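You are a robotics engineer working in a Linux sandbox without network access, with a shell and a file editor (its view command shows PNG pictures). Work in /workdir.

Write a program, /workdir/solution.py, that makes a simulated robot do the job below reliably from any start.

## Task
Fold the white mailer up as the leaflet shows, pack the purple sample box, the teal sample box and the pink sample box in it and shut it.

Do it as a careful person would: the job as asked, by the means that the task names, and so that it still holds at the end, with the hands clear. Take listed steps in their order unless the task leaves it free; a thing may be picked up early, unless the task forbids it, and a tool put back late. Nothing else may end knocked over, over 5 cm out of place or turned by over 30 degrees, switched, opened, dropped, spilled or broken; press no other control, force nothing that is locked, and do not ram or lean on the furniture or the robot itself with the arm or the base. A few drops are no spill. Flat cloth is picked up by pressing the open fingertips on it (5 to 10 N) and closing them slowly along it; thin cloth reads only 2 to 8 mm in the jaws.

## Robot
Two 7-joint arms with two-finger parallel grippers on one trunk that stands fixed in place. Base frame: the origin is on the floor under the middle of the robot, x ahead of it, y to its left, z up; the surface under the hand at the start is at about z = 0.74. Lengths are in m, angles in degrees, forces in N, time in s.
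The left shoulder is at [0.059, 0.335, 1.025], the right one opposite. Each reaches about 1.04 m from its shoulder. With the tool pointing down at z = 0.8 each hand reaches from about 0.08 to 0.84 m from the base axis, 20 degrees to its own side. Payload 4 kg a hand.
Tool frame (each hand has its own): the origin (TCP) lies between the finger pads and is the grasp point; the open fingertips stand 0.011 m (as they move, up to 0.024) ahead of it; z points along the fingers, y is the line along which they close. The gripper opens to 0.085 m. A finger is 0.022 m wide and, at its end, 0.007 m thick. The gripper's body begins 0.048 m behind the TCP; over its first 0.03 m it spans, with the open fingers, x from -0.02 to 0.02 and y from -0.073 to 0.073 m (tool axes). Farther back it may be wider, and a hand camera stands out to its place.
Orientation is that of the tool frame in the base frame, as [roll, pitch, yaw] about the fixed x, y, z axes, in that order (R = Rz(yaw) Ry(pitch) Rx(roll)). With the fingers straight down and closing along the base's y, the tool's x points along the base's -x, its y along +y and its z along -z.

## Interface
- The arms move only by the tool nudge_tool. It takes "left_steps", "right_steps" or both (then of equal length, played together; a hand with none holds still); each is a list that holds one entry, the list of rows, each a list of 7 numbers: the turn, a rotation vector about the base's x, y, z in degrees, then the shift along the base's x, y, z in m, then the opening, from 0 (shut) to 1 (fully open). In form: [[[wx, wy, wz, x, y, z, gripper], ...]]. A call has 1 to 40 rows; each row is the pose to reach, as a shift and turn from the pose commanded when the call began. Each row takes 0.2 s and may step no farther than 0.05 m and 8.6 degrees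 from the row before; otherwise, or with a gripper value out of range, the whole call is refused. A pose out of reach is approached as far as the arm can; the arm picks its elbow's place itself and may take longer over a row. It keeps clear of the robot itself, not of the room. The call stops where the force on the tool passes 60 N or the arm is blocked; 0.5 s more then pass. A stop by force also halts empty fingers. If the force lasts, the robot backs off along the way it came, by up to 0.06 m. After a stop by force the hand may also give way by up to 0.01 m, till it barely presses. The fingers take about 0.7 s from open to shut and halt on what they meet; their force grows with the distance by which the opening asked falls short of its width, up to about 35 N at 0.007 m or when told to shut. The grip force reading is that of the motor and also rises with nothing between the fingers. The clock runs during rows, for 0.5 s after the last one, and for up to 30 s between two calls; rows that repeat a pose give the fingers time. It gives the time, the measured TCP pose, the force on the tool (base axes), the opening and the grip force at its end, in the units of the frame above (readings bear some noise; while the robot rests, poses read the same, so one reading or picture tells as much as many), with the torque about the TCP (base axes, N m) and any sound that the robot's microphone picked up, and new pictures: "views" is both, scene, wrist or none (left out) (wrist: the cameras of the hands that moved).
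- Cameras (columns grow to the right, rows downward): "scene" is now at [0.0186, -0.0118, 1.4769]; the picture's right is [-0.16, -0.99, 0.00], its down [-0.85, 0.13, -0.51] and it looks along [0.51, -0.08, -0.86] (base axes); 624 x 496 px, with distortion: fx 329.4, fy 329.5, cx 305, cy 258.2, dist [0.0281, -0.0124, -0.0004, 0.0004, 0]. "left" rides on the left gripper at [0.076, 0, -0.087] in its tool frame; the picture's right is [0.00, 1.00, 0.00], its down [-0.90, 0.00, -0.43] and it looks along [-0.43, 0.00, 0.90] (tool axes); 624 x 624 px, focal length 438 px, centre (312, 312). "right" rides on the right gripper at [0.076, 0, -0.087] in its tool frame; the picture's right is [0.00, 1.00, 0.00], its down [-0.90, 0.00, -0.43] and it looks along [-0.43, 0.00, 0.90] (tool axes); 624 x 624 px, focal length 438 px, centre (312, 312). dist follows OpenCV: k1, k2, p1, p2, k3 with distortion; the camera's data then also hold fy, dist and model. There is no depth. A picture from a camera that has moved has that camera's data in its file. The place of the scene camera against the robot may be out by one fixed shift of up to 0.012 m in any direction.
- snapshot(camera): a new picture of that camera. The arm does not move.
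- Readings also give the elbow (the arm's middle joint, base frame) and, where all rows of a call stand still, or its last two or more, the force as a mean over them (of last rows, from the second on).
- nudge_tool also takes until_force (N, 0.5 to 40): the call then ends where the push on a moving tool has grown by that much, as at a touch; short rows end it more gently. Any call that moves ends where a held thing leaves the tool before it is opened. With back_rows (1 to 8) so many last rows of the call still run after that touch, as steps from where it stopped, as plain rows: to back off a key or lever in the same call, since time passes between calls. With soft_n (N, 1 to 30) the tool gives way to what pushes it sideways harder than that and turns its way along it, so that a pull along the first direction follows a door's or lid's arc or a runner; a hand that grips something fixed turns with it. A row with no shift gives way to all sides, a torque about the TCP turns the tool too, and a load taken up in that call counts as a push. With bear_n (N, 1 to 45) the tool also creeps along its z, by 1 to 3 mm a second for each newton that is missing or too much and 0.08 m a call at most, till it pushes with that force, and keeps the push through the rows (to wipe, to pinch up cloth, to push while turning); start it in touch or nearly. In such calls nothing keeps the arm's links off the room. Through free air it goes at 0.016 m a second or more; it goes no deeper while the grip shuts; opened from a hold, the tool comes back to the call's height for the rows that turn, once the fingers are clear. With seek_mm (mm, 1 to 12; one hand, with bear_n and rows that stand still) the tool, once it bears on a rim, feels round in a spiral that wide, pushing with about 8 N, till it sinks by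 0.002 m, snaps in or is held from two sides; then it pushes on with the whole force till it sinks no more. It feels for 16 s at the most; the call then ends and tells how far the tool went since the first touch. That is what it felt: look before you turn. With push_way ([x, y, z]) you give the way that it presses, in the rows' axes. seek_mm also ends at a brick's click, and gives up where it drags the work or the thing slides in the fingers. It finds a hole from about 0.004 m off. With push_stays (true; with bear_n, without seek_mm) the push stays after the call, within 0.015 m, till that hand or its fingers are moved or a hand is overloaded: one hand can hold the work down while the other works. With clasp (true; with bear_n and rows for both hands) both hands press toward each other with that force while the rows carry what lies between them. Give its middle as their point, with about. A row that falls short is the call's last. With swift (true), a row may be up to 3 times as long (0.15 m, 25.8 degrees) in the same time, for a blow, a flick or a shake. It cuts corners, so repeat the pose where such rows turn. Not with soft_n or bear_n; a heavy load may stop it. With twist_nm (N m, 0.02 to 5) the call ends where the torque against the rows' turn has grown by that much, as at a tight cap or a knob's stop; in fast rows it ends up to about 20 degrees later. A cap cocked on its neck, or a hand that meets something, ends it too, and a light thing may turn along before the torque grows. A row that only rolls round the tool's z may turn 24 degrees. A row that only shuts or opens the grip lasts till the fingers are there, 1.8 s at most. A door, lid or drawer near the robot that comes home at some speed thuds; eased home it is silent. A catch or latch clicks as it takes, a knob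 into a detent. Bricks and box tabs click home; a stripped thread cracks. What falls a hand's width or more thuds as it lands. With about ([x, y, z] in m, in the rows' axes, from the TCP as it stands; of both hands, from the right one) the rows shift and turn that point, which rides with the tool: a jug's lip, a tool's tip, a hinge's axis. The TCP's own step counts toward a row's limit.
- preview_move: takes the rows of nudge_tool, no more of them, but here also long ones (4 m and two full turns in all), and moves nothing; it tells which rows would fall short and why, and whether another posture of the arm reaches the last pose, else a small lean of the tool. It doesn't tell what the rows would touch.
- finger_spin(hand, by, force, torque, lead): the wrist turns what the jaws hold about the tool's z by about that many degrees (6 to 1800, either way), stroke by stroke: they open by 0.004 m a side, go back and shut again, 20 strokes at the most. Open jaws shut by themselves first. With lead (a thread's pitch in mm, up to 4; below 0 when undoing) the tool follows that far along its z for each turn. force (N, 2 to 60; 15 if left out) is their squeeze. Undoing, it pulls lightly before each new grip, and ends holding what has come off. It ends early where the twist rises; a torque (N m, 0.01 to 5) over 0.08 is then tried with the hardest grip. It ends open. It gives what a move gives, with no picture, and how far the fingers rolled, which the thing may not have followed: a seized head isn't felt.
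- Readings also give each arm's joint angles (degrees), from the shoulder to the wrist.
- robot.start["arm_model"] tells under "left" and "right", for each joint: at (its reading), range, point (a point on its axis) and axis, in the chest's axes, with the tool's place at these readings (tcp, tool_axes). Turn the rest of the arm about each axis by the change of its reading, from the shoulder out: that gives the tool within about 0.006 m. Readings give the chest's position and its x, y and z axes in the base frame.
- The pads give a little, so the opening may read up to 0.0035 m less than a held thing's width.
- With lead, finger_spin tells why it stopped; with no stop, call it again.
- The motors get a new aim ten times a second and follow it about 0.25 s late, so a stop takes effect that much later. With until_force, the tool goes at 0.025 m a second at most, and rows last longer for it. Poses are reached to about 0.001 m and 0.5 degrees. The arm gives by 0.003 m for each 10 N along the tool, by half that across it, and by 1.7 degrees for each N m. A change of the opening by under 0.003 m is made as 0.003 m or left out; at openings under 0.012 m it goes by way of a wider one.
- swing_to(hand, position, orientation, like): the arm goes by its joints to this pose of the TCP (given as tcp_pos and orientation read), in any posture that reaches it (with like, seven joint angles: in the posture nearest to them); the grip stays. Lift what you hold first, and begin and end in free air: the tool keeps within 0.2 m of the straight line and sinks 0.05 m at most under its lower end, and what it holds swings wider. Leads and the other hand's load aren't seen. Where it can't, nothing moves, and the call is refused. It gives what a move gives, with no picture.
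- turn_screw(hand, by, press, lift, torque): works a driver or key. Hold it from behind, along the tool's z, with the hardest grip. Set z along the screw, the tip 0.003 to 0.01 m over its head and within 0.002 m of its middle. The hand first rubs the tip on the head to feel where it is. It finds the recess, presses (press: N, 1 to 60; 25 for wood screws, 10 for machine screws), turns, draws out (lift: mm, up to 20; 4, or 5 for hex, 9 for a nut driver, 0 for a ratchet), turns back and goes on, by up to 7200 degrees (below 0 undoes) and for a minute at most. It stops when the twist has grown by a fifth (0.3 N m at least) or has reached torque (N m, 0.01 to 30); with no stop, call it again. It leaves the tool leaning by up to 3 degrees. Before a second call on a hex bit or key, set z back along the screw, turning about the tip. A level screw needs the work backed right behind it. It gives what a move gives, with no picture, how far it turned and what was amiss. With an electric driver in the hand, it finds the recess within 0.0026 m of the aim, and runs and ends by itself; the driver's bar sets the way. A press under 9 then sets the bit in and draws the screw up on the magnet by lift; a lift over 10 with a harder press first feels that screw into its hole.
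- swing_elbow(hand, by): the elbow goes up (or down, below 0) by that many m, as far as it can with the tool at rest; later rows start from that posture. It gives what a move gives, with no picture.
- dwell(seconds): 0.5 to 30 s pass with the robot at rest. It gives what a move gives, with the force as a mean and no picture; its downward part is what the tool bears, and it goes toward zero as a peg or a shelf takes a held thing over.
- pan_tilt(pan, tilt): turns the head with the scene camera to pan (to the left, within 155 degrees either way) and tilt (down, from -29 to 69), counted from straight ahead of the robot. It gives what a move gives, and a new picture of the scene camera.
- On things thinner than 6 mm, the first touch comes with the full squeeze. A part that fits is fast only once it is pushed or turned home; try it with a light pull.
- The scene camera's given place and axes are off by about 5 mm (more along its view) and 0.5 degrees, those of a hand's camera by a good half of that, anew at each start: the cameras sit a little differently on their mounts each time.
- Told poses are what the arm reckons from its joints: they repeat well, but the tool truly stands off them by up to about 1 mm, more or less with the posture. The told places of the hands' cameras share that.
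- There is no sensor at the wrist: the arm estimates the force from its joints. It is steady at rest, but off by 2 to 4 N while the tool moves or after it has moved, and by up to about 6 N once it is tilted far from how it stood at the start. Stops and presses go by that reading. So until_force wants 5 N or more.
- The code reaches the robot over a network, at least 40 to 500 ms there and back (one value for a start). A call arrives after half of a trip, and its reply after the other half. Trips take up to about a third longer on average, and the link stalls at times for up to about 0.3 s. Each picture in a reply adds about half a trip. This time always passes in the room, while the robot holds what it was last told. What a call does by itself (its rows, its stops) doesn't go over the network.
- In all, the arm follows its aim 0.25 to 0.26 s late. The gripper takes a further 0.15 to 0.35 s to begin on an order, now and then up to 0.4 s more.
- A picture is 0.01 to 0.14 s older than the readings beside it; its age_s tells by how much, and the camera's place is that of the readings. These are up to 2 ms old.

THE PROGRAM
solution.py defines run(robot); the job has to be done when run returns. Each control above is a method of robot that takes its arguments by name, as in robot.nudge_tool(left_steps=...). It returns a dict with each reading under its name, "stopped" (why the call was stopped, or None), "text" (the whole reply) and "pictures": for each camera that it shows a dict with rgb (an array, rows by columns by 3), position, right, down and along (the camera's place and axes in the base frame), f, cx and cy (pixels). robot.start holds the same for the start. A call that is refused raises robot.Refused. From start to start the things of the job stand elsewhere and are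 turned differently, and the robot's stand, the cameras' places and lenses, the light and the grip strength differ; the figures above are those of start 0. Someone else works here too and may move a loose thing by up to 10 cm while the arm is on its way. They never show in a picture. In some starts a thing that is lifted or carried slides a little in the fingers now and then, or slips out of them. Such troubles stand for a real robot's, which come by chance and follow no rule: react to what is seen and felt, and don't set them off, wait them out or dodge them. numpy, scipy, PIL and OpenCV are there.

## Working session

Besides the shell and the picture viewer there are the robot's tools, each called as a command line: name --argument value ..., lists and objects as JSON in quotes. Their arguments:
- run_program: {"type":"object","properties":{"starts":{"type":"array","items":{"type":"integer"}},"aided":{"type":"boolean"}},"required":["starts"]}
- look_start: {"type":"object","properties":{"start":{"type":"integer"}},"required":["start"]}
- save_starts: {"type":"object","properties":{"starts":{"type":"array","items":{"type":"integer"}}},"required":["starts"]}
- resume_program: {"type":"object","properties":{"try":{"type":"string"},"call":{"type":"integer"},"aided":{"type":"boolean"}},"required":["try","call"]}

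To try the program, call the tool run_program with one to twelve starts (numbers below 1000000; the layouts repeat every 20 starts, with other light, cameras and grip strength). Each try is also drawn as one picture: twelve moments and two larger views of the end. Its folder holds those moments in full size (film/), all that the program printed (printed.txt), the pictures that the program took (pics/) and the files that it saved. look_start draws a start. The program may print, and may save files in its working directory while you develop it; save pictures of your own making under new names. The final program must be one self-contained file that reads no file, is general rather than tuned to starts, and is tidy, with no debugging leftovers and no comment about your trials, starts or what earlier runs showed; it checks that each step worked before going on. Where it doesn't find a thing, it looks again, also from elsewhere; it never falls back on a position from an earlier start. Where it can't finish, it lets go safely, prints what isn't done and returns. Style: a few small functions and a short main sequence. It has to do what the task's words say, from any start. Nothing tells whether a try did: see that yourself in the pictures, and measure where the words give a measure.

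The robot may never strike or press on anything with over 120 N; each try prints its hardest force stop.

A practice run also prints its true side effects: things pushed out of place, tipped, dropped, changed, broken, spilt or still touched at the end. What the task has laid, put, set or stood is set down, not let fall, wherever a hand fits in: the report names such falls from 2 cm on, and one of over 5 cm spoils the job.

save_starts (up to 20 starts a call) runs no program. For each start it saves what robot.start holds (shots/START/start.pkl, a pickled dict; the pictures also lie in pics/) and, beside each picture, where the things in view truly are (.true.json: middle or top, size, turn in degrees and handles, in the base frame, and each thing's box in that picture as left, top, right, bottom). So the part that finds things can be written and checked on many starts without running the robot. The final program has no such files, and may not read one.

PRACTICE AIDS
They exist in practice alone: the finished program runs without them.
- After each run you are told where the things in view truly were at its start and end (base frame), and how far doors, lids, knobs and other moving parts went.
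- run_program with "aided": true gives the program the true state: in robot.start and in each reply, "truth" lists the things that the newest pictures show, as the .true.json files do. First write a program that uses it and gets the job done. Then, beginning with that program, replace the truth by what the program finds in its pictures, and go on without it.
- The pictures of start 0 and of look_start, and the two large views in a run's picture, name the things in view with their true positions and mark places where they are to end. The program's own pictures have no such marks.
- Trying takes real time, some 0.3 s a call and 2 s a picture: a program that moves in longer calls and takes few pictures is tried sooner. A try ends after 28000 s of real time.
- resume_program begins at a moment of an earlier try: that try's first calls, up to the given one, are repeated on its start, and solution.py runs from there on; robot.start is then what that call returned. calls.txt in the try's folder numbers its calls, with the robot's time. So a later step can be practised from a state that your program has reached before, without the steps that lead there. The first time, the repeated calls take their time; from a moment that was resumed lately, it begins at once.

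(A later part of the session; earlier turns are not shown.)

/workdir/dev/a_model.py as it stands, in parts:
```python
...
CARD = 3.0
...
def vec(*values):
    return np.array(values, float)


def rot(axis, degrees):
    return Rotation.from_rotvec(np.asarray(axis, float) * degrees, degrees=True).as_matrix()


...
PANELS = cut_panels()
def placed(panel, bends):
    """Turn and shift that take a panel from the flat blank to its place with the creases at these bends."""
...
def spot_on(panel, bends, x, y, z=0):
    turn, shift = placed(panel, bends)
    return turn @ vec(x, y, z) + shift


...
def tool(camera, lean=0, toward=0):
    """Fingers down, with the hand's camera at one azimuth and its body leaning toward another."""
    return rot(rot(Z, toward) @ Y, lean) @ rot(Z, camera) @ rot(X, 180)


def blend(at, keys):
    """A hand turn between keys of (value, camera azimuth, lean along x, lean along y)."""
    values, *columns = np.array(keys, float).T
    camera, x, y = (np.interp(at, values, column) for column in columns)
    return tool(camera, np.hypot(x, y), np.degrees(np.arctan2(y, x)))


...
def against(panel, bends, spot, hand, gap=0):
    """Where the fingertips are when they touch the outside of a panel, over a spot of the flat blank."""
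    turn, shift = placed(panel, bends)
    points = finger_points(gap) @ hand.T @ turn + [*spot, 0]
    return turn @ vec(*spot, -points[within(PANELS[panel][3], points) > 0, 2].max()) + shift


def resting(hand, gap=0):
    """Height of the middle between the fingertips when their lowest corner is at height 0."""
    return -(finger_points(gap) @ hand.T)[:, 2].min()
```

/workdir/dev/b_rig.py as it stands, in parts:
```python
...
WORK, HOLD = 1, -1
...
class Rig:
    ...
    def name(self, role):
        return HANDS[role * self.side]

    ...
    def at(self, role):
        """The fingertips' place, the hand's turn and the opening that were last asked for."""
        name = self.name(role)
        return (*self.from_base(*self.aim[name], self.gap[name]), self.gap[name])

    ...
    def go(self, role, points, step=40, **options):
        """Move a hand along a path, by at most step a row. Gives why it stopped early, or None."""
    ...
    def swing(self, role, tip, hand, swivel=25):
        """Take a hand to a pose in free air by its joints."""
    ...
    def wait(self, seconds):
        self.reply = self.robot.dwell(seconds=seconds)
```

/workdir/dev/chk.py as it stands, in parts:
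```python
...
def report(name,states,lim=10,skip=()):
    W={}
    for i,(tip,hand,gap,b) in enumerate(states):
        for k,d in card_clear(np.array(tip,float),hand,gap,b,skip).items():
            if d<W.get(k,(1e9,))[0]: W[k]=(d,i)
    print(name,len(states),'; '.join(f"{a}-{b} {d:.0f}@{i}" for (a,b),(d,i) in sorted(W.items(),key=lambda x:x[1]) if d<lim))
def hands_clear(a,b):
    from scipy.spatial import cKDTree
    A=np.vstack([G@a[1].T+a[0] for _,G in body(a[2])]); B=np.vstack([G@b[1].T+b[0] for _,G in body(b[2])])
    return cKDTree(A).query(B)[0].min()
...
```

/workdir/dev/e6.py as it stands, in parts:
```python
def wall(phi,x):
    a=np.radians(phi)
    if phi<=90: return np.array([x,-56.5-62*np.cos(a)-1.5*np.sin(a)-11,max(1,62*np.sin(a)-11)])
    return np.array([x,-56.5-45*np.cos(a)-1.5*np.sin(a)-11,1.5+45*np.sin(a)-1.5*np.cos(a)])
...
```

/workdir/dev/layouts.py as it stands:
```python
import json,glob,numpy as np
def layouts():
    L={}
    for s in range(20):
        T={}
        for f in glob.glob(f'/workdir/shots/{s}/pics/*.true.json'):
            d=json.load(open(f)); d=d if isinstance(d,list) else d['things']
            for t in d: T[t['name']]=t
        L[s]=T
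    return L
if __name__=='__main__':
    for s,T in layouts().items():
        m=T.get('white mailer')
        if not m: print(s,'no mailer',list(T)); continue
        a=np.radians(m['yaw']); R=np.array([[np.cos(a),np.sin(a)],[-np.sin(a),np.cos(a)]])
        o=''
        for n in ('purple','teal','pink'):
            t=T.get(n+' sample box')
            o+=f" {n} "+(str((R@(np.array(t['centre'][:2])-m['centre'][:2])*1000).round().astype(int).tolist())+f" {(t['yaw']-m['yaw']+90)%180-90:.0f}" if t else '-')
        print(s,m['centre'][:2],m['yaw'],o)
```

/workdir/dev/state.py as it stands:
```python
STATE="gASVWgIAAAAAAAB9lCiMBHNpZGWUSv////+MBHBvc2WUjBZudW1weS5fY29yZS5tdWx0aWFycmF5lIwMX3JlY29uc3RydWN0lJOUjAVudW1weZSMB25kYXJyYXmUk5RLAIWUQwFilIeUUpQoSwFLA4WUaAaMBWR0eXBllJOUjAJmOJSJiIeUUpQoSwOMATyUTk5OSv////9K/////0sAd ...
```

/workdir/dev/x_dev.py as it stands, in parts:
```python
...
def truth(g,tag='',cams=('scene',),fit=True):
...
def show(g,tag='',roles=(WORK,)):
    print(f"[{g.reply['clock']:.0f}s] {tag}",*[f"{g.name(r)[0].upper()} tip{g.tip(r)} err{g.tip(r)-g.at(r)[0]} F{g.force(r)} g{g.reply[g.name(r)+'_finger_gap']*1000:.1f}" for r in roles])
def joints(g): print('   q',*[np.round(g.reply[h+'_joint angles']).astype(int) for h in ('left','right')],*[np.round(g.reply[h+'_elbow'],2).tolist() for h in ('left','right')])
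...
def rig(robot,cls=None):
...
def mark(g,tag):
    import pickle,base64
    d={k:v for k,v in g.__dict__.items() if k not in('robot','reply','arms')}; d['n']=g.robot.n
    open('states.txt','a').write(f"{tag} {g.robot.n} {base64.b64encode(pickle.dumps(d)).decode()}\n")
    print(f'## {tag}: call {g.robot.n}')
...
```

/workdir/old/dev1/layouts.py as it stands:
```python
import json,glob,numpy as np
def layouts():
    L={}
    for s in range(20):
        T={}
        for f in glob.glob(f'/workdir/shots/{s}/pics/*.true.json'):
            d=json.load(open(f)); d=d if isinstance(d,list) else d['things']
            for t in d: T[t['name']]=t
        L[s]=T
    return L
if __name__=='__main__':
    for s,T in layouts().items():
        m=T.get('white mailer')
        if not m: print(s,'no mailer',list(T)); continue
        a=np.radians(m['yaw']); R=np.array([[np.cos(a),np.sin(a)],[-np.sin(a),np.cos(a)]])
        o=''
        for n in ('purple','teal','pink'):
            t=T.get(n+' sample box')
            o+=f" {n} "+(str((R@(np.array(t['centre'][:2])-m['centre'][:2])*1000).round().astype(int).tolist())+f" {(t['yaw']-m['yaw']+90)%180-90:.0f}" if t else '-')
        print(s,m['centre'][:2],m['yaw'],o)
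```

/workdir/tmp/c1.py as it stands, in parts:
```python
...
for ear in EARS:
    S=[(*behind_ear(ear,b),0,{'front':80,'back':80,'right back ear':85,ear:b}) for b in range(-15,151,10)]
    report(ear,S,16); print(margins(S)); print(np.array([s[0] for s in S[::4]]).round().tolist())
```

```bash
cd /workdir; cat > dev/c_steps.py <<'EOF'

# ---------------------------------------------------------------- folding

def park(g, role, hand=None):
    """Take a hand up and out to its side, and give it the turn for its next step."""
    tip, turn, gap = g.at(role)
    home = vec(role * 230, -10, 180)
    path = [[*tip[:2], max(tip[2] + 20, 100)]] if tip[2] < 150 else []
    hand = tool(90) if hand is None else hand
    if np.dot(rot(Z, 90 + 45 * role)[:, 0], turn[:, 0] + hand[:, 0]) < 0 or np.dot(turn[:, 0], hand[:, 0]) < -0.5:
        path += [(home, turn), (home, tool(90))]
    else:
        path += [(home, turn)]
    g.go(role, path + [(home, hand, 0)])


def pin(g, x, y, hand, gap, depth=11):
    """Press the card down on the table with the holding hand."""
    down = vec(x, y, CARD + resting(hand, gap))
    g.go(HOLD, [(down + 110 * Z, hand, gap), down + 7 * Z])
    g.go(HOLD, [down - depth * Z], step=6)
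    truth(g,'pinned')


def pry(g, panel, edge, hand):
    """Take a flat panel up to 60 degrees with the side of the shut fingers.

    A hard push on its edge lifts it by friction and cracks the crease. It springs back half of the way, and the
    fingers then get under it.
    """
    out = vec(*PANELS[panel][2], 0)
    def beside(bend, off):
        return spot_on(panel, {panel: bend}, *edge) + out * (11 + off)
    g.go(WORK, [(beside(0, 7) + 80 * Z, hand, 0), beside(0, 7) + 8 * Z])
    g.go(WORK, [beside(0, 7), beside(0, -9)], step=5); show(g,'pushed',(1,-1))
    g.go(WORK, [beside(bend, -9) for bend in range(3, 64, 3)]); show(g,'63'); truth(g,fit=False)
    g.go(WORK, [beside(63, 42), beside(0, 10) + 3 * Z]); truth(g,'cracked')
    g.go(WORK, [beside(bend, 0) - 17 * Z for bend in range(20, 61, 4)], step=8)


def crease(wall, spot, hand):
    """Where the fingers press a wall that is folded right over, so that it springs back to upright."""
    return against(wall, {wall: 152}, spot, hand) + placed(wall, {wall: 152})[0] @ Z * 15


def raise_front(g):
    hand, holder = tool(90), tool(0, 40, 180)
    park(g, HOLD, holder)
    park(g, WORK, hand)
    pin(g, -12, 64, holder, 85, depth=19)
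    pry(g, 'front', (30, -119), hand)
    arc = [against('front', {'front': bend}, (np.interp(bend, [65, 90], [30, 42]), np.interp(bend, [110, 150], [-104, -98])), hand)
           for bend in range(65, 146, 8)]
    g.go(WORK, arc)
    g.go(WORK, [crease('front', (42, -98), hand)], step=5); show(g,'over'); truth(g,fit=False)
    g.go(WORK, arc[:0:-1] + [[42, -100, 90]]); truth(g,'front')


def lift_back(g):
    hand, holder = tool(0, 8, 270), tool(285)
    park(g, HOLD, holder)
    park(g, WORK, hand)
    pin(g, -10, -15, holder, 85, depth=20)
    def beside(bend, off):
        return spot_on('tuck', {'back': bend}, 85 + off, 243) - Z * np.interp(bend, [0, 70], [0, 5]) + resting(hand) * Z
    g.go(WORK, [(beside(0, 7) + 80 * Z, hand, 0), beside(0, 7) + 8 * Z])
    g.go(WORK, [beside(0, 7), beside(0, -11)], step=5); show(g,'pushed',(1,-1))
    g.go(WORK, [beside(bend, -11) for bend in [*range(2, 20, 2), *range(20, 91, 3)]]); show(g,'90'); truth(g,fit=False)
    g.go(WORK, [beside(bend, -11) for bend in range(85, 54, -5)] + [beside(55, 50)]); truth(g,'released')


def hold_side(g):
    holder = tool(180, 3, 180)
    park(g, HOLD, holder)
    pin(g, -196, 8, holder, 70)


def behind_lid(bend, y=245):
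    hand = blend(bend, [(45, 10, 45, 3), (100, 20, 12, 14)])
    return against('tuck' if y > 229 else 'lid' if y > 119 else 'back', {'back': bend}, (50, y), hand), hand


def push_back(g):
    first = behind_lid(32)
    arc = [behind_lid(bend) for bend in range(36, 133, 6)] + [behind_lid(132, y) for y in (210, 180, 150, 125, 101)]
    g.go(WORK, [(first[0] + vec(110, 0, 60), first[1]), first[0] + 70 * X, first] + arc); show(g,'slid'); truth(g,fit=False)
    g.go(WORK, [behind_lid(142, 100), crease('back', (50, 99), arc[-1][1])], step=5); show(g,'over'); truth(g,fit=False)
    g.go(WORK, [behind_lid(142, 100)] + arc[:5:-1])
    g.go(WORK, [g.at(WORK)[0] + 130 * X]); truth(g,'back')


EARS = {'right back ear': ((127, 69), [(0, 0, 38, 13), (60, 0, 40, 8), (90, 10, 34, -8), (125, 20, 14, -19)]),
        'right front ear': ((123, -69), [(0, 0, 36, -5), (60, 0, 26, 0), (110, 15, 14, -3), (145, 20, 12, -3)])}


def behind_ear(ear, bend):
    spot, keys = EARS[ear]
    hand = blend(bend, keys)
    tip = against(ear, {'front': 86, 'back': 86, ear: bend}, spot, hand)
    return vec(*tip[:2], CARD + 3 + resting(hand)), hand


def fold_ears(g):
    for ear in EARS:
        first = behind_ear(ear, -22)
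        g.go(WORK, [(first[0] + vec(70, 0, 90), first[1], 0), first[0] + vec(35, 0, 15), first])
        g.go(WORK, [behind_ear(ear, bend) for bend in range(-18, 151, 8)]); show(g,ear); truth(g,cams=('scene',g.name(WORK)),fit=False)
        g.go(WORK, [behind_ear(ear, bend) for bend in (140, 130, 120)])
        g.go(WORK, [g.at(WORK)[0] + vec(0, 0, 70), [200, 0, 130]]); truth(g,'released',cams=('scene',g.name(WORK)))


def side_bends(outer, roll):
    top = np.interp(roll, [0, 62, 100, 180], [0, 10, 12, 90])
    return {'front': 86, 'back': 86, 'right front ear': 90, 'right back ear': 90,
            'right outer': outer, 'right top': top, 'right inner': roll - top}


def behind_side(outer):
    """The shut fingers push the bent side panel up by its inner wall."""
    hand = blend(outer, [(0, 0, 0, 0), (15, 0, 12, 0), (50, 45, 12, -8), (80, 90, 15, -20)])
    spot = (np.interp(outer, [25, 90], [203, 199]), -12)
    return against('right inner', side_bends(outer, 62), spot, hand), hand, 0


def rolling(roll):
    """One finger rides on the inner wall, while the other one closes in on the outer wall."""
    hand = blend(roll, [(110, 90, 15, -20), (155, 90, 0, -20)])
    across = hand[:, 1] * np.sign(hand[0, 1])
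    inner = spot_on('right inner', side_bends(90, roll), np.interp(roll, [120, 180], [199, 203]), -12)
    inner = inner + Z * resting(hand, 0) * np.interp(roll, [130, 180], [1, 0]) + X * np.interp(roll, [62, 90], [4, 0])
    gap = (90 + np.interp(roll, [90, 135], [16, 0]) - inner[0]) / across[0]
    return inner + across * gap / 2, hand, gap


def roll_side(g):
    hand, holder = tool(0), tool(180, 10, 180)
    park(g, WORK, hand)
    park(g, HOLD, holder)
    pin(g, -45, -10, holder, 0, depth=19)
    pry(g, 'right inner', (220, -12), hand)
    g.go(WORK, [behind_side(outer) for outer in range(2, 91, 4)]); truth(g,'outer',fit=False); mark(g,f'outer{g.side}')
    for rolls in (range(66, 121, 4), range(124, 153, 4), range(156, 181, 4)):
        g.go(WORK, [rolling(roll) for roll in rolls]); show(g,f'roll {rolls[-1]}'); truth(g,cams=('scene',g.name(WORK)),fit=False)
    g.go(WORK, [(*g.at(WORK)[:2], 0)]); g.wait(1); show(g,'shut'); truth(g,cams=('scene',g.name(WORK)),fit=False); mark(g,f'shut{g.side}')
    g.go(WORK, [(*g.at(WORK)[:2], 30)])
    g.go(WORK, [g.at(WORK)[0] + vec(0, -20, 90)]); truth(g,'open',cams=('scene',g.name(WORK)),fit=False)
EOF
echo 'STATE=""' > dev/state.py
cat > dev/e.py <<'EOF'
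def run(robot):
    g=rig(robot)
    for role in (WORK,HOLD): g.swing(role,[role*230,-10,190],tool(90))
    raise_front(g); mark(g,'front')
    park(g,WORK); park(g,HOLD)
    g.side=-1
    lift_back(g); mark(g,'lifted')
    hold_side(g); push_back(g); joints(g); mark(g,'back')
    fold_ears(g); mark(g,'ears1')
    park(g,WORK); park(g,HOLD); g.side=1
    hold_side(g); park(g,WORK,tool(0)); fold_ears(g); joints(g); mark(g,'ears2')
    roll_side(g); joints(g); mark(g,'side1')
EOF
dev/mk dev/e.py; dev/py <<'EOF'
from chk import *
B={'front':86,'back':86}
for ear in EARS:
    S=[(*behind_ear(ear,b),0,{**B,ear:max(b,-10),**({'right back ear':88} if 'front' in ear else {})}) for b in range(-22,151,8)]
    report(ear,S)
S=[(*behind_lid(132,y),0,{'front':86,'back':132}) for y in (245,210,180,150,125,101)]+[(*behind_lid(152,99),0,{'front':86,'back':152})]
report('back',S); print([s[0] for s in S],crease('back',(50,99),S[-1][1]),crease('front',(42,-98),tool(90)))
print(hands_clear((crease('front',(42,-98),tool(90)),tool(90),0),(vec(-12,64,9),tool(0,40,180),85)))
EOF
```

```text
right back ear 22 finger-right back ear -0@21; knuckle-right front ear 1@19; knuckle-front 2@20; knuckle-right wing 2@14; finger-right outer 3@12; finger-floor 3@19; finger-table 6@12; knuckle-right back ear 7@21; knuckle-lid 8@21
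right front ear 22 knuckle-right front ear -1@20; knuckle-front -1@19; finger-right back ear -0@18; finger-right front ear -0@21; knuckle-right back ear 2@19; finger-right outer 3@7; finger-floor 3@19; finger-front 5@19; finger-table 6@7
back 7 finger-lid -0@1; finger-back -0@5; finger-tuck 0@0
[array([ 50. , -65.1, 145.6]), array([ 50. , -41.7, 119.6]), array([ 50. , -21.6,  97.3]), array([50. , -1.6, 75. ]), array([50. , 15.2, 56.5]), array([50. , 31.2, 38.6]), array([50. , 21.2, 25.6])] [50.  14.1 12.3] [ 42.  -15.9  13.6]
15.985629970796882
```

```bash
cd /workdir; python3 - <<'EOF'
s=open('dev/c_steps.py').read()
i=s.index('def park'); j=s.index('def pin')
s=s[:i]+'''def park(g, role, hand=tool(90)):
    """Take a hand up and out to its side, and turn it for its next step without winding up the wrist."""
    tip, turn, _ = g.at(role)
    home = vec(role * 230, -10, 180)
    rise = [[*tip[:2], max(tip[2] + 20, 100)]] if tip[2] < 150 else []
    unwind = [(home, tool(90))] if turn[:, 0] @ hand[:, 0] < 0 else []
    g.go(role, rise + [home] + unwind + [(home, hand, 0)])


'''+s[j:]
s=s.replace("(110, 15, 14, -3), (145, 20, 12, -3)","(110, 15, 14, 5), (145, 20, 10, 10)")
open('dev/c_steps.py','w').write(s)
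EOF
dev/mk dev/e.py; dev/py <<'EOF'
from chk import *
B={'front':86,'back':86}
for ear in list(EARS)[1:]:
    S=[(*behind_ear(ear,b),0,{**B,ear:max(b,-10),**({'right back ear':88} if 'front' in ear else {})}) for b in range(-22,151,8)]
    report(ear,S)
EOF
```

```text
right front ear 22 finger-right back ear -1@18; knuckle-right back ear -1@19; knuckle-right front ear -1@21; finger-right front ear -0@21; module-right wing 3@21; finger-right outer 3@7; finger-floor 3@18; knuckle-right wing 5@19; knuckle-lid 5@20; finger-table 6@7; knuckle-front 8@21
```

run_program --starts '[19]' --aided true

```text
start 19: the program ran to its end; ended at 242 s after 120 calls; force stops 0; side effects: mailer is still touched; picture: runs/027_start19/film.png
truly, at the start (base frame, m): white mailer middle [0.503, 0.064, 0.741], turned -90.0 degrees; purple sample box middle [0.577, 0.346, 0.748], turned -86.0 degrees; white mailer inside top [0.507, 0.064, 0.743], turned -90.0 degrees; teal sample box middle [0.703, 0.358, 0.748], turned 169.0 degrees; pink sample box middle [0.738, -0.131, 0.748], turned 98.0 degrees; white mailer right front ear middle [0.415, -0.045, 0.741], turned to -0.0 degrees (shut 90.0, open 0.0); white mailer right outer wall middle [0.502, -0.056, 0.741], turned to -0.0 degrees (shut 90.0, open 0.0); white mailer right wall top middle [0.501, -0.091, 0.741], turned to 0.0 degrees (shut 90.0, open 0.0); white mailer right inner wall middle [0.501, -0.125, 0.741], turned to 0.0 degrees (shut 90.0, open 0.0); white mailer front wall middle [0.415, 0.065, 0.741], turned to 0.0 degrees (shut 90.0, open 0.0); white mailer right back ear middle [0.588, -0.046, 0.741], turned to 0.0 degrees (shut 90.0, open 0.0); roller bush middle [0.65, 0.57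, 0.745], turned -90.0 degrees; white mailer back wall middle [0.591, 0.064, 0.741], turned to -0.0 degrees (shut 90.0, open 0.0); pinch roller middle [0.73, 0.53, 0.751], turned -90.0 degrees; roller bush middle [0.65, 0.63, 0.745], turned -90.0 degrees; white mailer left inner wall middle [0.504, 0.253, 0.741], turned to 0.0 degrees (shut 90.0, open 0.0)
truly, at the end (base frame, m): white mailer middle [0.509, 0.06, 0.741], turned -92.0 degrees; purple sample box middle [0.577, 0.346, 0.748], turned -86.0 degrees; white mailer inside top [0.513, 0.06, 0.743], turned -92.0 degrees; teal sample box middle [0.703, 0.358, 0.748], turned 169.0 degrees; white mailer left front ear middle [0.473, 0.152, 0.776], turned to 77.0 degrees (shut 90.0, open 0.0); white mailer right inner wall middle [0.505, -0.052, 0.821], turned to 67.1 degrees (shut 90.0, open 0.0); white mailer left back ear middle [0.563, 0.149, 0.78], turned to 75.3 degrees (shut 90.0, open 0.0); white mailer front wall middle [0.446, 0.062, 0.772], turned to 76.8 degrees (shut 90.0, open 0.0); white mailer left outer wall middle [0.514, 0.18, 0.742], turned to 0.3 degrees (shut 90.0, open 0.0); white mailer back wall middle [0.581, 0.057, 0.769], turned to 61.2 degrees (shut 90.0, open 0.0); white mailer right front ear middle [0.467, -0.028, 0.776], turned to 80.1 degrees (shut 90.0, open 0.0); white mailer right wall top middle [0.505, -0.07, 0.794], turned to 10.7 degrees (shut 90.0, open 0.0); white mailer left wall top middle [0.515, 0.215, 0.742], turned to -0.2 degrees (shut 90.0, open 0.0); white mailer right outer wall middle [0.505, -0.048, 0.766], turned to 51.0 degrees (shut 90.0, open 0.0); white mailer right back ear middle [0.556, -0.033, 0.78], turned to 75.9 degrees (shut 90.0, open 0.0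); white mailer left inner wall middle [0.517, 0.249, 0.742], turned to 0.1 degrees (shut 90.0, open 0.0)
truly, parts that move: white mailer right front ear turns from 90 (shut) to 0 (open) degrees: -0 at the start, -44.1 to 147.9 on the way, 80.1 at the end; white mailer right outer wall turns from 90 (shut) to 0 (open) degrees: -0 at the start, -0.2 to 89.8 on the way, 51 at the end; white mailer right wall top turns from 90 (shut) to 0 (open) degrees: 0 at the start, -0.3 to 26 on the way, 10.7 at the end; white mailer right inner wall turns from 90 (shut) to 0 (open) degrees: 0 at the start, -0.1 to 113.4 on the way, 67.1 at the end; white mailer front wall turns from 90 (shut) to 0 (open) degrees: 0 at the start, 0 to 150.7 on the way, 76.8 at the end; white mailer right back ear turns from 90 (shut) to 0 (open) degrees: 0 at the start, -11.6 to 145.5 on the way, 75.9 at the end; white mailer back wall turns from 90 (shut) to 0 (open) degrees: -0 at the start, -0 to 143.3 on the way, 61.2 at the end; white mailer left inner wall turns from 90 (shut) to 0 (open) degrees: 0 at the start, 0 to 0.2 on the way, 0.1 at the end
  T pinned [509.4  64.4 -90.3] z742 t0 back=59 front=78 LBE=76 LFE=77 RFE=-30
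[175s] right back ear R tip[54.1 26.9 10.7] err[ 0.2 -0.5  0.8] F[-0.6 -2.4  1.5] g0.0
  T  [508.2  64.4 -90.7] z742 t0 back=72 front=78 LBE=75 LFE=77 RBE=145 RFE=-29
  T released [508.3  64.3 -90.7] z742 t0 LBE=75 LFE=77 RBE=76 RFE=-29
[189s] right front ear R tip[ 60.1 -25.3   8.8] err[ 0.6  0.2 -0.4] F[-0.5  2.   1.3] g0.0
  T  [509.6  64.4 -90.3] z742 t0 back=56 front=80 LBE=75 LFE=77 RBE=76 RFE=148
  T released [509.7  64.3 -90.3] z742 t0 LBE=75 LFE=77 RBE=76 RFE=80
   q [ 14  44  12 103 -19  35 -80] [ 25  35  18  90 -27  63 -70] [0.34, 0.26, 1.33] [0.28, -0.23, 1.37]
## ears2: call 87
   ! 89 nudge_tool stopped in row 3 (left hand): the held thing left the tool; the commanded pose is now the measured one
  T pinned [509.7  64.2 -90.3] z741 t0 back=56 front=77 LBE=75 LFE=77 RBE=76 RFE=80
[208s] pushed R tip[230.  -12.3   0. ] err[ 8.  -0.3  0. ] F[11.   0.2  4.2] g0.0 L tip[-44.5  -9.4   3.4] err[ 0.7  0.6 17.5] F[-5.2 -9.1 33.3] g0.0
[213s] 63 R tip[191.2 -12.   58.7] err[ 1.6 -0.   2.8] F[ 3.8 -0.9  4.7] g0.0
  T  [510.4  64.4 -90.3] z741 t0 back=56 front=77 LBE=75 LFE=77 RBE=76 RFE=80 RI=60 RT=9
  T cracked [510.4  64.2 -90.3] z741 t0 back=56 front=77 LBE=75 LFE=77 RFE=80 RI=27
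  T outer [510.6  64.2 -90.3] z741 t0 back=56 front=77 LBE=75 LFE=77 RBE=86 RFE=88 RI=58 RO=84 RT=12
## outer1: call 102
[227s] roll 118 R tip[ 71.8 -12.   54.7] err[-0.3 -0.9  1.9] F[-0.4 -1.7  3.8] g49.3
  T  [510.8  63.8 -90.7] z741 t0 back=56 front=77 LBE=75 LFE=77 RBE=88 RFE=89 RI=102 RO=88 RT=10
[230s] roll 152 R tip[ 69.7 -11.2  48.7] err[-5.6  0.8 16.2] F[ 0.9 -7.6 24.7] g40.3
  T  [510.8  63.8 -90.7] z741 t0 back=58 front=77 LBE=75 LFE=77 RBE=89 RFE=89 RI=110 RO=89 RT=13
[233s] roll 180 R tip[ 71.5 -10.3  45.5] err[-13.4   1.7  25.7] F[-5.5 -8.8 41.2] g37.6
  T  [510.8  63.8 -90.7] z741 t0 back=59 front=77 LBE=75 LFE=77 RBE=89 RFE=89 RI=112 RO=89 RT=18
[236s] shut R tip[ 72.4 -10.5  41.7] err[-12.5   1.5  21.9] F[-5.7 -7.1 34.1] g34.7
  T  [511.2  63.6 -90.3] z741 t0 back=61 front=77 LBE=75 LFE=77 RBE=90 RFE=90 RI=113 RO=90 RT=23
## shut1: call 115
   ! 117 nudge_tool stopped in row 3 (right hand): the held thing left the tool; the commanded pose is now the measured one
  T open [509.4  60.  -92.2] z741 t0 back=61 front=77 LBE=75 LFE=77 RBE=76 RFE=80 RI=67 RO=51 RT=11
   q [ 25  43   8 102 -27  34 -87] [ 63  32  25 106   1  30 -44] [0.32, 0.21, 1.33] [0.17, -0.13, 1.38]
## side1: call 120
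```

```bash
cd /workdir; head -42 runs/027_start19/printed.txt | cut -c1-170
```

```text
  T start [502.6  64.3 -90.3] z741 t0 
  T pinned [502.6  64.4 -90.3] z741 t0 
[32s] pushed R tip[  30.9 -128.7   -0.1] err[ 0.9 -7.7 -0.1] F[-0.4 -9.7  3.2] g0.0 L tip[-11.5  65.7   9.3] err[ 0.4  1.7 18.2] F[-5.7 -3.  32.2] g85.6
[37s] 63 R tip[ 31.  -91.2  57.6] err[ 1.  -3.   1.1] F[ 2.9 -6.6  5.9] g0.0
  T  [504.8  63.4 -90. ] z741 t0 front=65
  T cracked [505.2  63.4 -90. ] z741 t0 front=30
[47s] over R tip[ 41.5 -21.   28.5] err[-0.5 -5.  14.9] F[  5.  -16.8  26.6] g0.0
  T  [507.4  64.  -88.9] z741 t0 front=151 LFE=-37 RFE=-37
  T front [507.4  64.  -88.9] z741 t0 front=149 LFE=-44 RFE=-44
## front: call 20
   ! 22 nudge_tool stopped in row 3 (left hand): the held thing left the tool; the commanded pose is now the measured one
  T pinned [507.2  64.6 -89.3] z741 t0 front=85 LFE=-30 RFE=-30
[80s] pushed L tip[ 80.7 244.4   2. ] err[6.7 1.4 1. ] F[ 7.9  1.1 -0.9] g0.0 R tip[ -9.6 -13.7   2.6] err[ 1.1  1.1 19.6] F[-5.4 -5.6 34. ] g86.1
[88s] 90 L tip[ 81.9  63.3 184.5] err[7.9 2.  0.6] F[11.1  2.   1.1] g0.0
  T  [509.2  64.4 -90.3] z741 t0 back=81 front=85 LFE=-30 lid=10 RFE=-30
  T released [509.4  64.4 -90.7] z741 t0 back=32 front=85 LFE=-30 RFE=-30
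## lifted: call 35
  T pinned [508.7  64.3 -90.3] z742 t0 front=85 RFE=-30
[112s] slid L tip[49.3 31.9 38.2] err[-0.7  0.7 -0.5] F[ 0.5 -0.3  1.7] g0.0
  T  [508.8  64.2 -90.3] z742 t0 back=129 front=85 RFE=-30
[114s] over L tip[49.5 23.3 28.9] err[-0.5  9.1 16.6] F[ 1.   5.4 25.9] g0.0
  T  [508.6  64.2 -90.3] z741 t0 back=143 front=85 LBE=-12 LFE=-30 RBE=-12
  T back [508.3  64.3 -90. ] z742 t0 back=74 front=85 LBE=-2 RBE=-2 RFE=-30
   q [-13  56 -18  47 -14  88 -72] [  20   46   -3   97   -1   36 -112] [0.4, 0.41, 1.26] [0.35, -0.23, 1.32]
## back: call 47
[128s] right back ear L tip[53.6 27.2 10.9] err[-0.2 -0.1  0.9] F[ 1.4 -1.3 -0.1] g0.0
  T  [507.8  64.2 -90. ] z742 t0 back=72 front=85 LBE=145 LFE=-30 RBE=-2 RFE=-30
  T released [508.   64.2 -90. ] z742 t0 LBE=76 LFE=-30 RBE=-2 RFE=-30
[141s] right front ear L tip[ 59.9 -25.1   9.2] err[0.3 0.4 0.1] F[ 2.4  1.  -0.2] g0.0
  T  [509.4  64.4 -90.3] z742 t0 back=59 front=82 LBE=76 LFE=148 RBE=-2 RFE=-30
  T released [509.3  64.3 -90.3] z742 t0 LBE=76 LFE=77 RBE=-2 RFE=-30
## ears1: call 63
   ! 65 nudge_tool stopped in row 3 (right hand): the held thing left the tool; the commanded pose is now the measured one
  T pinned [509.4  64.4 -90.3] z742 t0 back=59 front=78 LBE=76 LFE=77 RFE=-30
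[175s] right back ear R tip[54.1 26.9 10.7] err[ 0.2 -0.5  0.8] F[-0.6 -2.4  1.5] g0.0
  T  [508.2  64.4 -90.7] z742 t0 back=72 front=78 LBE=75 LFE=77 RBE=145 RFE=-29
  T released [508.3  64.3 -90.7] z742 t0 LBE=75 LFE=77 RBE=76 RFE=-29
[189s] right front ear R tip[ 60.1 -25.3   8.8] err[ 0.6  0.2 -0.4] F[-0.5  2.   1.3] g0.0
  T  [509.6  64.4 -90.3] z742 t0 back=56 front=80 LBE=75 LFE=77 RBE=76 RFE=148
  T released [509.7  64.3 -90.3] z742 t0 LBE=75 LFE=77 RBE=76 RFE=80
   q [ 14  44  12 103 -19  35 -80] [ 25  35  18  90 -27  63 -70] [0.34, 0.26, 1.33] [0.28, -0.23, 1.37]
## ears2: call 87
```

```bash
cd /workdir; dev/res 027 outer1; cat > dev/e.py <<'EOF'
def run(robot):
    g=rig(robot)
    g.go(WORK, [rolling(roll) for roll in range(66,99,4)]); show(g,'98'); truth(g,fit=False)
    hand=tool(180)
    g.go(HOLD,[g.at(HOLD)[0]+110*Z,([-88,-1,100],hand,85)]); truth(g,'free',cams=('scene','left'))
    for stroke in range(2):
        g.go(HOLD,[([-88,-1,78],hand,85)])
        g.go(HOLD,[[-88,-1,60]],step=4); show(g,'down',(HOLD,)); truth(g,fit=False)
        g.go(HOLD,[([-88,-1,60-i],hand,85-i*4.6) for i in range(1,9)]); show(g,'closed',(HOLD,)); truth(g,cams=('scene','left'),fit=False)
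        if not stroke: g.go(HOLD,[[-88,-1,78]]); truth(g,'up',fit=False)
    mark(g,'walls')
    for rolls in (range(102, 121, 4), range(124, 153, 4), range(156, 181, 4)):
        g.go(WORK, [rolling(roll) for roll in rolls]); show(g,f'roll {rolls[-1]}'); truth(g,cams=('scene',g.name(WORK)),fit=False)
    g.go(WORK, [(*g.at(WORK)[:2], 0)]); g.wait(1); show(g,'shut'); truth(g,cams=('scene',g.name(WORK)),fit=False); mark(g,f'shut{g.side}')
EOF
dev/mk dev/e.py
```

```text
outer1 102
```

resume_program --try "027_start19" --call 102 --aided true

```text
start 19: the program ran to its end; ended at 286 s after 34 calls; force stops 0; side effects: mailer left front ear is still touched; mailer left back ear is still touched; mailer right side is still touched; mailer right inner is still touched; mailer lid is still touched; picture: runs/028_start19/film.png
truly, at the start (base frame, m): white mailer middle [0.503, 0.064, 0.741], turned -90.0 degrees; purple sample box middle [0.577, 0.346, 0.748], turned -86.0 degrees; white mailer inside top [0.507, 0.064, 0.743], turned -90.0 degrees; teal sample box middle [0.703, 0.358, 0.748], turned 169.0 degrees; pink sample box middle [0.738, -0.131, 0.748], turned 98.0 degrees; white mailer right front ear middle [0.415, -0.045, 0.741], turned to -0.0 degrees (shut 90.0, open 0.0); white mailer right outer wall middle [0.502, -0.056, 0.741], turned to -0.0 degrees (shut 90.0, open 0.0); white mailer right wall top middle [0.501, -0.091, 0.741], turned to 0.0 degrees (shut 90.0, open 0.0); white mailer right inner wall middle [0.501, -0.125, 0.741], turned to 0.0 degrees (shut 90.0, open 0.0); white mailer front wall middle [0.415, 0.065, 0.741], turned to 0.0 degrees (shut 90.0, open 0.0); white mailer right back ear middle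 [0.588, -0.046, 0.741], turned to 0.0 degrees (shut 90.0, open 0.0); roller bush middle [0.65, 0.57, 0.745], turned -90.0 degrees; white mailer back wall middle [0.591, 0.064, 0.741], turned to -0.0 degrees (shut 90.0, open 0.0); pinch roller middle [0.73, 0.53, 0.751], turned -90.0 degrees; roller bush middle [0.65, 0.63, 0.745], turned -90.0 degrees; white mailer left inner wall middle [0.504, 0.253, 0.741], turned to 0.0 degrees (shut 90.0, open 0.0)
truly, at the end (base frame, m): white mailer middle [0.511, 0.064, 0.741], turned -91.0 degrees; purple sample box middle [0.577, 0.346, 0.748], turned -86.0 degrees; white mailer inside top [0.515, 0.064, 0.743], turned -91.0 degrees; teal sample box middle [0.703, 0.358, 0.748], turned 169.0 degrees; white mailer right front ear middle [0.479, -0.021, 0.771], turned to 89.9 degrees (shut 90.0, open 0.0); white mailer right inner wall middle [0.51, -0.018, 0.777], turned to 121.1 degrees (shut 90.0, open 0.0); white mailer right outer wall middle [0.51, -0.024, 0.773], turned to 90.4 degrees (shut 90.0, open 0.0); white mailer right wall top middle [0.51, -0.021, 0.806], turned to 58.4 degrees (shut 90.0, open 0.0); white mailer right back ear middle [0.543, -0.021, 0.773], turned to 89.9 degrees (shut 90.0, open 0.0); white mailer left front ear middle [0.481, 0.154, 0.771], turned to 78.5 degrees (shut 90.0, open 0.0); white mailer left back ear middle [0.545, 0.154, 0.773], turned to 76.3 degrees (shut 90.0, open 0.0); white mailer left lid wing middle [0.577, 0.163, 0.859], turned to -0.9 degrees (shut 90.0, open 0.0); white mailer left outer wall middle [0.512, 0.184, 0.742], turned to 0.0 degrees (shut 90.0, open 0.0); white mailer front wall middle [0.455, 0.065, 0.773], turned to 91.4 degrees (shut 90.0, open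 0.0); white mailer left wall top middle [0.513, 0.219, 0.742], turned to -0.2 degrees (shut 90.0, open 0.0); white mailer right lid wing middle [0.574, -0.037, 0.86], turned to 0.3 degrees (shut 90.0, open 0.0)
truly, parts that move: white mailer right front ear turns from 90 (shut) to 0 (open) degrees: -0 at the start, -44.1 to 147.9 on the way, 89.9 at the end; white mailer right outer wall turns from 90 (shut) to 0 (open) degrees: -0 at the start, -0.2 to 90.5 on the way, 90.4 at the end; white mailer right wall top turns from 90 (shut) to 0 (open) degrees: 0 at the start, -0.3 to 58.4 on the way, 58.4 at the end; white mailer right inner wall turns from 90 (shut) to 0 (open) degrees: 0 at the start, -0.1 to 136.8 on the way, 121.1 at the end; white mailer front wall turns from 90 (shut) to 0 (open) degrees: 0 at the start, 0 to 150.7 on the way, 91.4 at the end; white mailer right back ear turns from 90 (shut) to 0 (open) degrees: 0 at the start, -11.6 to 145.5 on the way, 89.9 at the end; white mailer back wall turns from 90 (shut) to 0 (open) degrees: -0 at the start, -0 to 143.3 on the way, 56.4 at the end; white mailer left inner wall turns from 90 (shut) to 0 (open) degrees: 0 at the start, 0 to 0.2 on the way, 0.2 at the end
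  T start [510.6  64.2 -90.3] z741 t0 back=56 front=77 LBE=75 LFE=77 RBE=86 RFE=88 RI=58 RO=84 RT=12
[227s] 98 R tip[ 74.8 -10.9  66.6] err[ 0.1 -0.2  1.4] F[-0.5  1.4  0.6] g59.5
  T  [510.8  64.  -90.7] z741 t0 back=56 front=77 LBE=75 LFE=77 RBE=89 RFE=89 RI=82 RO=89 RT=12
  T free [510.9  64.1 -90.7] z741 t0 front=77 LBE=75 LFE=77 RBE=89 RFE=89 RI=83 RO=89 RT=11
[232s] down L tip[-87.4   0.7  63.8] err[0.6 1.7 3.8] F[-3.6 -0.4  6.8] g86.4
  T  [510.9  64.1 -90.7] z741 t0 front=80 LBE=75 LFE=77 RBE=89 RFE=89 RI=83 RO=89 RT=11
[265s] closed L tip[-87.7  -0.9  58.4] err[0.3 0.1 6.4] F[-3.  -3.2 14.3] g49.6
  T  [510.9  63.8 -90.7] z741 t0 front=92 LBE=74 LFE=77 RBE=89 RFE=90 RI=84 RO=89 RT=10
   ! 115 nudge_tool stopped in row 1 (left hand): the held thing left the tool; the commanded pose is now the measured one
  T up [510.9  64.1 -90.7] z741 t0 front=88 LBE=74 LFE=77 RBE=89 RFE=89 RI=84 RO=89 RT=10
[270s] down L tip[-87.7  -0.1  62.5] err[0.3 0.9 2.5] F[-2.  -0.7  5.2] g86.1
  T  [510.9  64.1 -90.7] z741 t0 front=88 LBE=74 LFE=77 RBE=89 RFE=89 RI=84 RO=89 RT=9
[274s] closed L tip[-87.2  -0.4  58.9] err[0.8 0.6 6.9] F[-3.  -3.9 13.1] g48.8
  T  [510.9  64.1 -90.7] z741 t0 front=92 LBE=76 LFE=78 RBE=90 RFE=90 RI=84 RO=89 RT=9
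## walls: call 123
[276s] roll 118 R tip[ 71.7 -11.5  55.2] err[-0.4 -0.4  2.4] F[-0.1 -0.9  2.8] g49.6
  T  [510.9  64.1 -90.7] z741 t0 front=92 LBE=76 LFE=78 RBE=90 RFE=90 RI=102 RO=89 RT=9
[279s] roll 152 R tip[ 74.9 -12.6  33.4] err[-0.3 -0.7  0.9] F[-1.3 -0.7  2.3] g29.1
  T  [510.9  64.1 -90.7] z741 t0 front=92 LBE=76 LFE=78 RBE=90 RFE=90 RI=137 RO=90 RT=11
[282s] roll 180 R tip[ 82.  -12.1  27.7] err[-2.9 -0.1  7.9] F[-2.  -3.1 13.2] g14.7
  T  [511.1  64.1 -90.7] z741 t0 front=92 LBE=76 LFE=78 RBE=90 RFE=90 RI=128 RO=90 RT=44
[286s] shut R tip[ 84.9 -12.3  25.4] err[ 0.  -0.3  5.6] F[-0.4 -2.2 10.1] g9.1
  T  [511.1  64.1 -90.7] z741 t0 front=91 LBE=76 LFE=78 RBE=90 RFE=90 RI=121 RO=90 RT=58
## shut1: call 136
```

```bash
cd /workdir; dev/res 028 shut1; sed -n 110,116p runs/028_start19/calls.txt | cut -c1-150; cat > dev/e.py <<'EOF'
def run(robot):
    g=rig(robot)
    for k in range(4):
        g.go(WORK,[g.at(WORK)[0]-5*Z],step=2.5); show(g,'down'); truth(g,cams=('scene',g.name(WORK)),fit=False)
    g.go(WORK,[g.tip(WORK)+Z]); g.go(WORK, [(*g.at(WORK)[:2], 30)]); show(g,'open'); truth(g,cams=('scene',g.name(WORK)),fit=False)
    g.go(WORK, [g.at(WORK)[0] + vec(0, -20, 90)])
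    g.go(HOLD,[g.at(HOLD)[0]+60*Z]); truth(g,'free',cams=('scene','left','right')); mark(g,'side1')
EOF
dev/mk dev/e.py
```

```text
shut1 136
110 232.4 s nudge_tool
111 232.6 s snapshot
112 265.1 s nudge_tool
113 265.3 s snapshot
114 265.6 s snapshot
115 266.6 s nudge_tool
116 267.5 s nudge_tool
```

resume_program --try "028_start19" --call 136 --aided true

```text
start 19: the program ran to its end; ended at 302 s after 23 calls; force stops 0; side effects: none; picture: runs/029_start19/film.png
truly, at the start (base frame, m): white mailer middle [0.503, 0.064, 0.741], turned -90.0 degrees; purple sample box middle [0.577, 0.346, 0.748], turned -86.0 degrees; white mailer inside top [0.507, 0.064, 0.743], turned -90.0 degrees; teal sample box middle [0.703, 0.358, 0.748], turned 169.0 degrees; pink sample box middle [0.738, -0.131, 0.748], turned 98.0 degrees; white mailer right front ear middle [0.415, -0.045, 0.741], turned to -0.0 degrees (shut 90.0, open 0.0); white mailer right outer wall middle [0.502, -0.056, 0.741], turned to -0.0 degrees (shut 90.0, open 0.0); white mailer right wall top middle [0.501, -0.091, 0.741], turned to 0.0 degrees (shut 90.0, open 0.0); white mailer right inner wall middle [0.501, -0.125, 0.741], turned to 0.0 degrees (shut 90.0, open 0.0); white mailer front wall middle [0.415, 0.065, 0.741], turned to 0.0 degrees (shut 90.0, open 0.0); white mailer right back ear middle [0.588, -0.046, 0.741], turned to 0.0 degrees (shut 90.0, open 0.0); roller bush middle [0.65, 0.57, 0.745], turned -90.0 degrees; white mailer back wall middle [0.591, 0.064, 0.741], turned to -0.0 degrees (shut 90.0, open 0.0); pinch roller middle [0.73, 0.53, 0.751], turned -90.0 degrees; roller bush middle [0.65, 0.63, 0.745], turned -90.0 degrees; white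 mailer left inner wall middle [0.504, 0.253, 0.741], turned to 0.0 degrees (shut 90.0, open 0.0)
truly, at the end (base frame, m): white mailer middle [0.511, 0.064, 0.741], turned -91.0 degrees; purple sample box middle [0.577, 0.346, 0.748], turned -86.0 degrees; white mailer inside top [0.515, 0.064, 0.743], turned -91.0 degrees; teal sample box middle [0.703, 0.358, 0.748], turned 169.0 degrees; white mailer right inner wall middle [0.51, -0.035, 0.808], turned to 76.3 degrees (shut 90.0, open 0.0); white mailer left lid wing middle [0.603, 0.163, 0.855], turned to -0.8 degrees (shut 90.0, open 0.0); white mailer right wall top middle [0.51, -0.064, 0.794], turned to 32.1 degrees (shut 90.0, open 0.0); white mailer left front ear middle [0.478, 0.155, 0.774], turned to 75.2 degrees (shut 90.0, open 0.0); white mailer left back ear middle [0.554, 0.154, 0.777], turned to 75.4 degrees (shut 90.0, open 0.0); white mailer right front ear middle [0.476, -0.024, 0.774], turned to 83.0 degrees (shut 90.0, open 0.0); white mailer right outer wall middle [0.51, -0.044, 0.766], turned to 51.6 degrees (shut 90.0, open 0.0); white mailer lid middle [0.602, 0.063, 0.855], turned to -1.3 degrees (shut 90.0, open 0.0); white mailer right back ear middle [0.552, -0.028, 0.777], turned to 76.0 degrees (shut 90.0, open 0.0); white mailer right lid wing middle [0.6, -0.038, 0.855], turned to 0.3 degrees (shut 90.0, open 0.0); white mailer left outer wall middle [0.513, 0.184, 0.742], turned to 0.7 degrees (shut 90.0, open 0.0); white mailer front wall middle [0.452, 0.065, 0.773], turned to 85.3 degrees (shut 90.0, open 0.0)
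truly, parts that move: white mailer right front ear turns from 90 (shut) to 0 (open) degrees: -0 at the start, -0 to 90.3 on the way, 83 at the end; white mailer right outer wall turns from 90 (shut) to 0 (open) degrees: -0 at the start, -0 to 90.5 on the way, 51.6 at the end; white mailer right wall top turns from 90 (shut) to 0 (open) degrees: 0 at the start, 0 to 60.8 on the way, 32.1 at the end; white mailer right inner wall turns from 90 (shut) to 0 (open) degrees: 0 at the start, 0 to 136.8 on the way, 76.3 at the end; white mailer front wall turns from 90 (shut) to 0 (open) degrees: 0 at the start, 0 to 92.5 on the way, 85.3 at the end; white mailer right back ear turns from 90 (shut) to 0 (open) degrees: 0 at the start, 0 to 90.1 on the way, 76 at the end; white mailer back wall turns from 90 (shut) to 0 (open) degrees: -0 at the start, -0 to 87.9 on the way, 86.7 at the end; white mailer left inner wall turns from 90 (shut) to 0 (open) degrees: 0 at the start, 0 to 0.2 on the way, 0.2 at the end
  T start [511.2  64.  -90.7] z741 t0 back=88 front=91 LBE=76 LFE=78 RBE=90 RFE=90 RI=121 RO=90 RT=58
[288s] down R tip[ 84.6 -12.8  25.5] err[-0.2 -0.4 10.7] F[ 1.5 -3.8 17.7] g9.1
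  T  [511.2  64.  -90.7] z741 t0 back=88 front=91 LBE=76 LFE=78 RBE=90 RFE=90 RI=120 RO=90 RT=59
[289s] down R tip[ 84.6 -12.7  25.4] err[-0.2 -0.3 15.6] F[ 4.1 -7.3 28.9] g9.1
  T  [511.2  64.  -90.7] z741 t0 back=88 front=91 LBE=76 LFE=78 RBE=90 RFE=90 RI=120 RO=90 RT=60
[291s] down R tip[ 84.6 -12.6  25.3] err[-0.3 -0.2 20.5] F[  6.1 -10.   38.2] g9.1
  T  [511.2  64.  -90.7] z741 t0 back=88 front=91 LBE=76 LFE=78 RBE=90 RFE=90 RI=120 RO=90 RT=60
[293s] down R tip[ 84.5 -11.9  25.3] err[-0.3  0.4 25.5] F[  8.  -12.3  45.5] g9.1
  T  [511.4  64.2 -90.7] z741 t0 back=88 front=91 LBE=76 LFE=78 RBE=90 RFE=90 RI=119 RO=90 RT=61
[297s] open R tip[ 85.2 -12.8  27.3] err[ 0.7 -0.9  1. ] F[-1.5 -1.7  1.1] g30.4
  T  [511.8  64.  -90.7] z741 t0 back=87 front=91 LBE=75 LFE=79 RBE=90 RFE=90 RI=115 RO=90 RT=50
   ! 155 nudge_tool stopped in row 2 (left hand): the held thing left the tool; the commanded pose is now the measured one
  T free [511.4  63.6 -90.7] z741 t0 front=85 LBE=75 LFE=75 RBE=76 RFE=83 RI=76 RO=52 RT=32
## side1: call 159
```

```bash
cd /workdir; ls runs/029_start19/pics | grep png | head -40 | tr '\n' ' '; python3 - <<'EOF'
from PIL import Image
import glob
f=sorted(glob.glob('/workdir/runs/029_start19/pics/*_right.png')); print(f)
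g=sorted(glob.glob('/workdir/runs/029_start19/pics/*_left.png'))
ims=[Image.open(x) for x in (f[-3],f[-2],f[-1],g[-1])]
W=Image.new('RGB',(1248,1248))
for i,m in enumerate(ims): W.paste(m,((i%2)*624,(i//2)*624))
W.save('/workdir/tmp/v.png')
EOF
```

```text
166_right.png 167_scene.png 169_scene.png 170_right.png 172_scene.png 173_right.png 175_scene.png 176_right.png 178_scene.png 179_right.png 182_scene.png 183_right.png 187_scene.png 188_left.png 189_right.png ['/workdir/runs/029_start19/pics/166_right.png', '/workdir/runs/029_start19/pics/170_right.png', '/workdir/runs/029_start19/pics/173_right.png', '/workdir/runs/029_start19/pics/176_right.png', '/workdir/runs/029_start19/pics/179_right.png', '/workdir/runs/029_start19/pics/183_right.png', '/workdir/runs/029_start19/pics/189_right.png']
```

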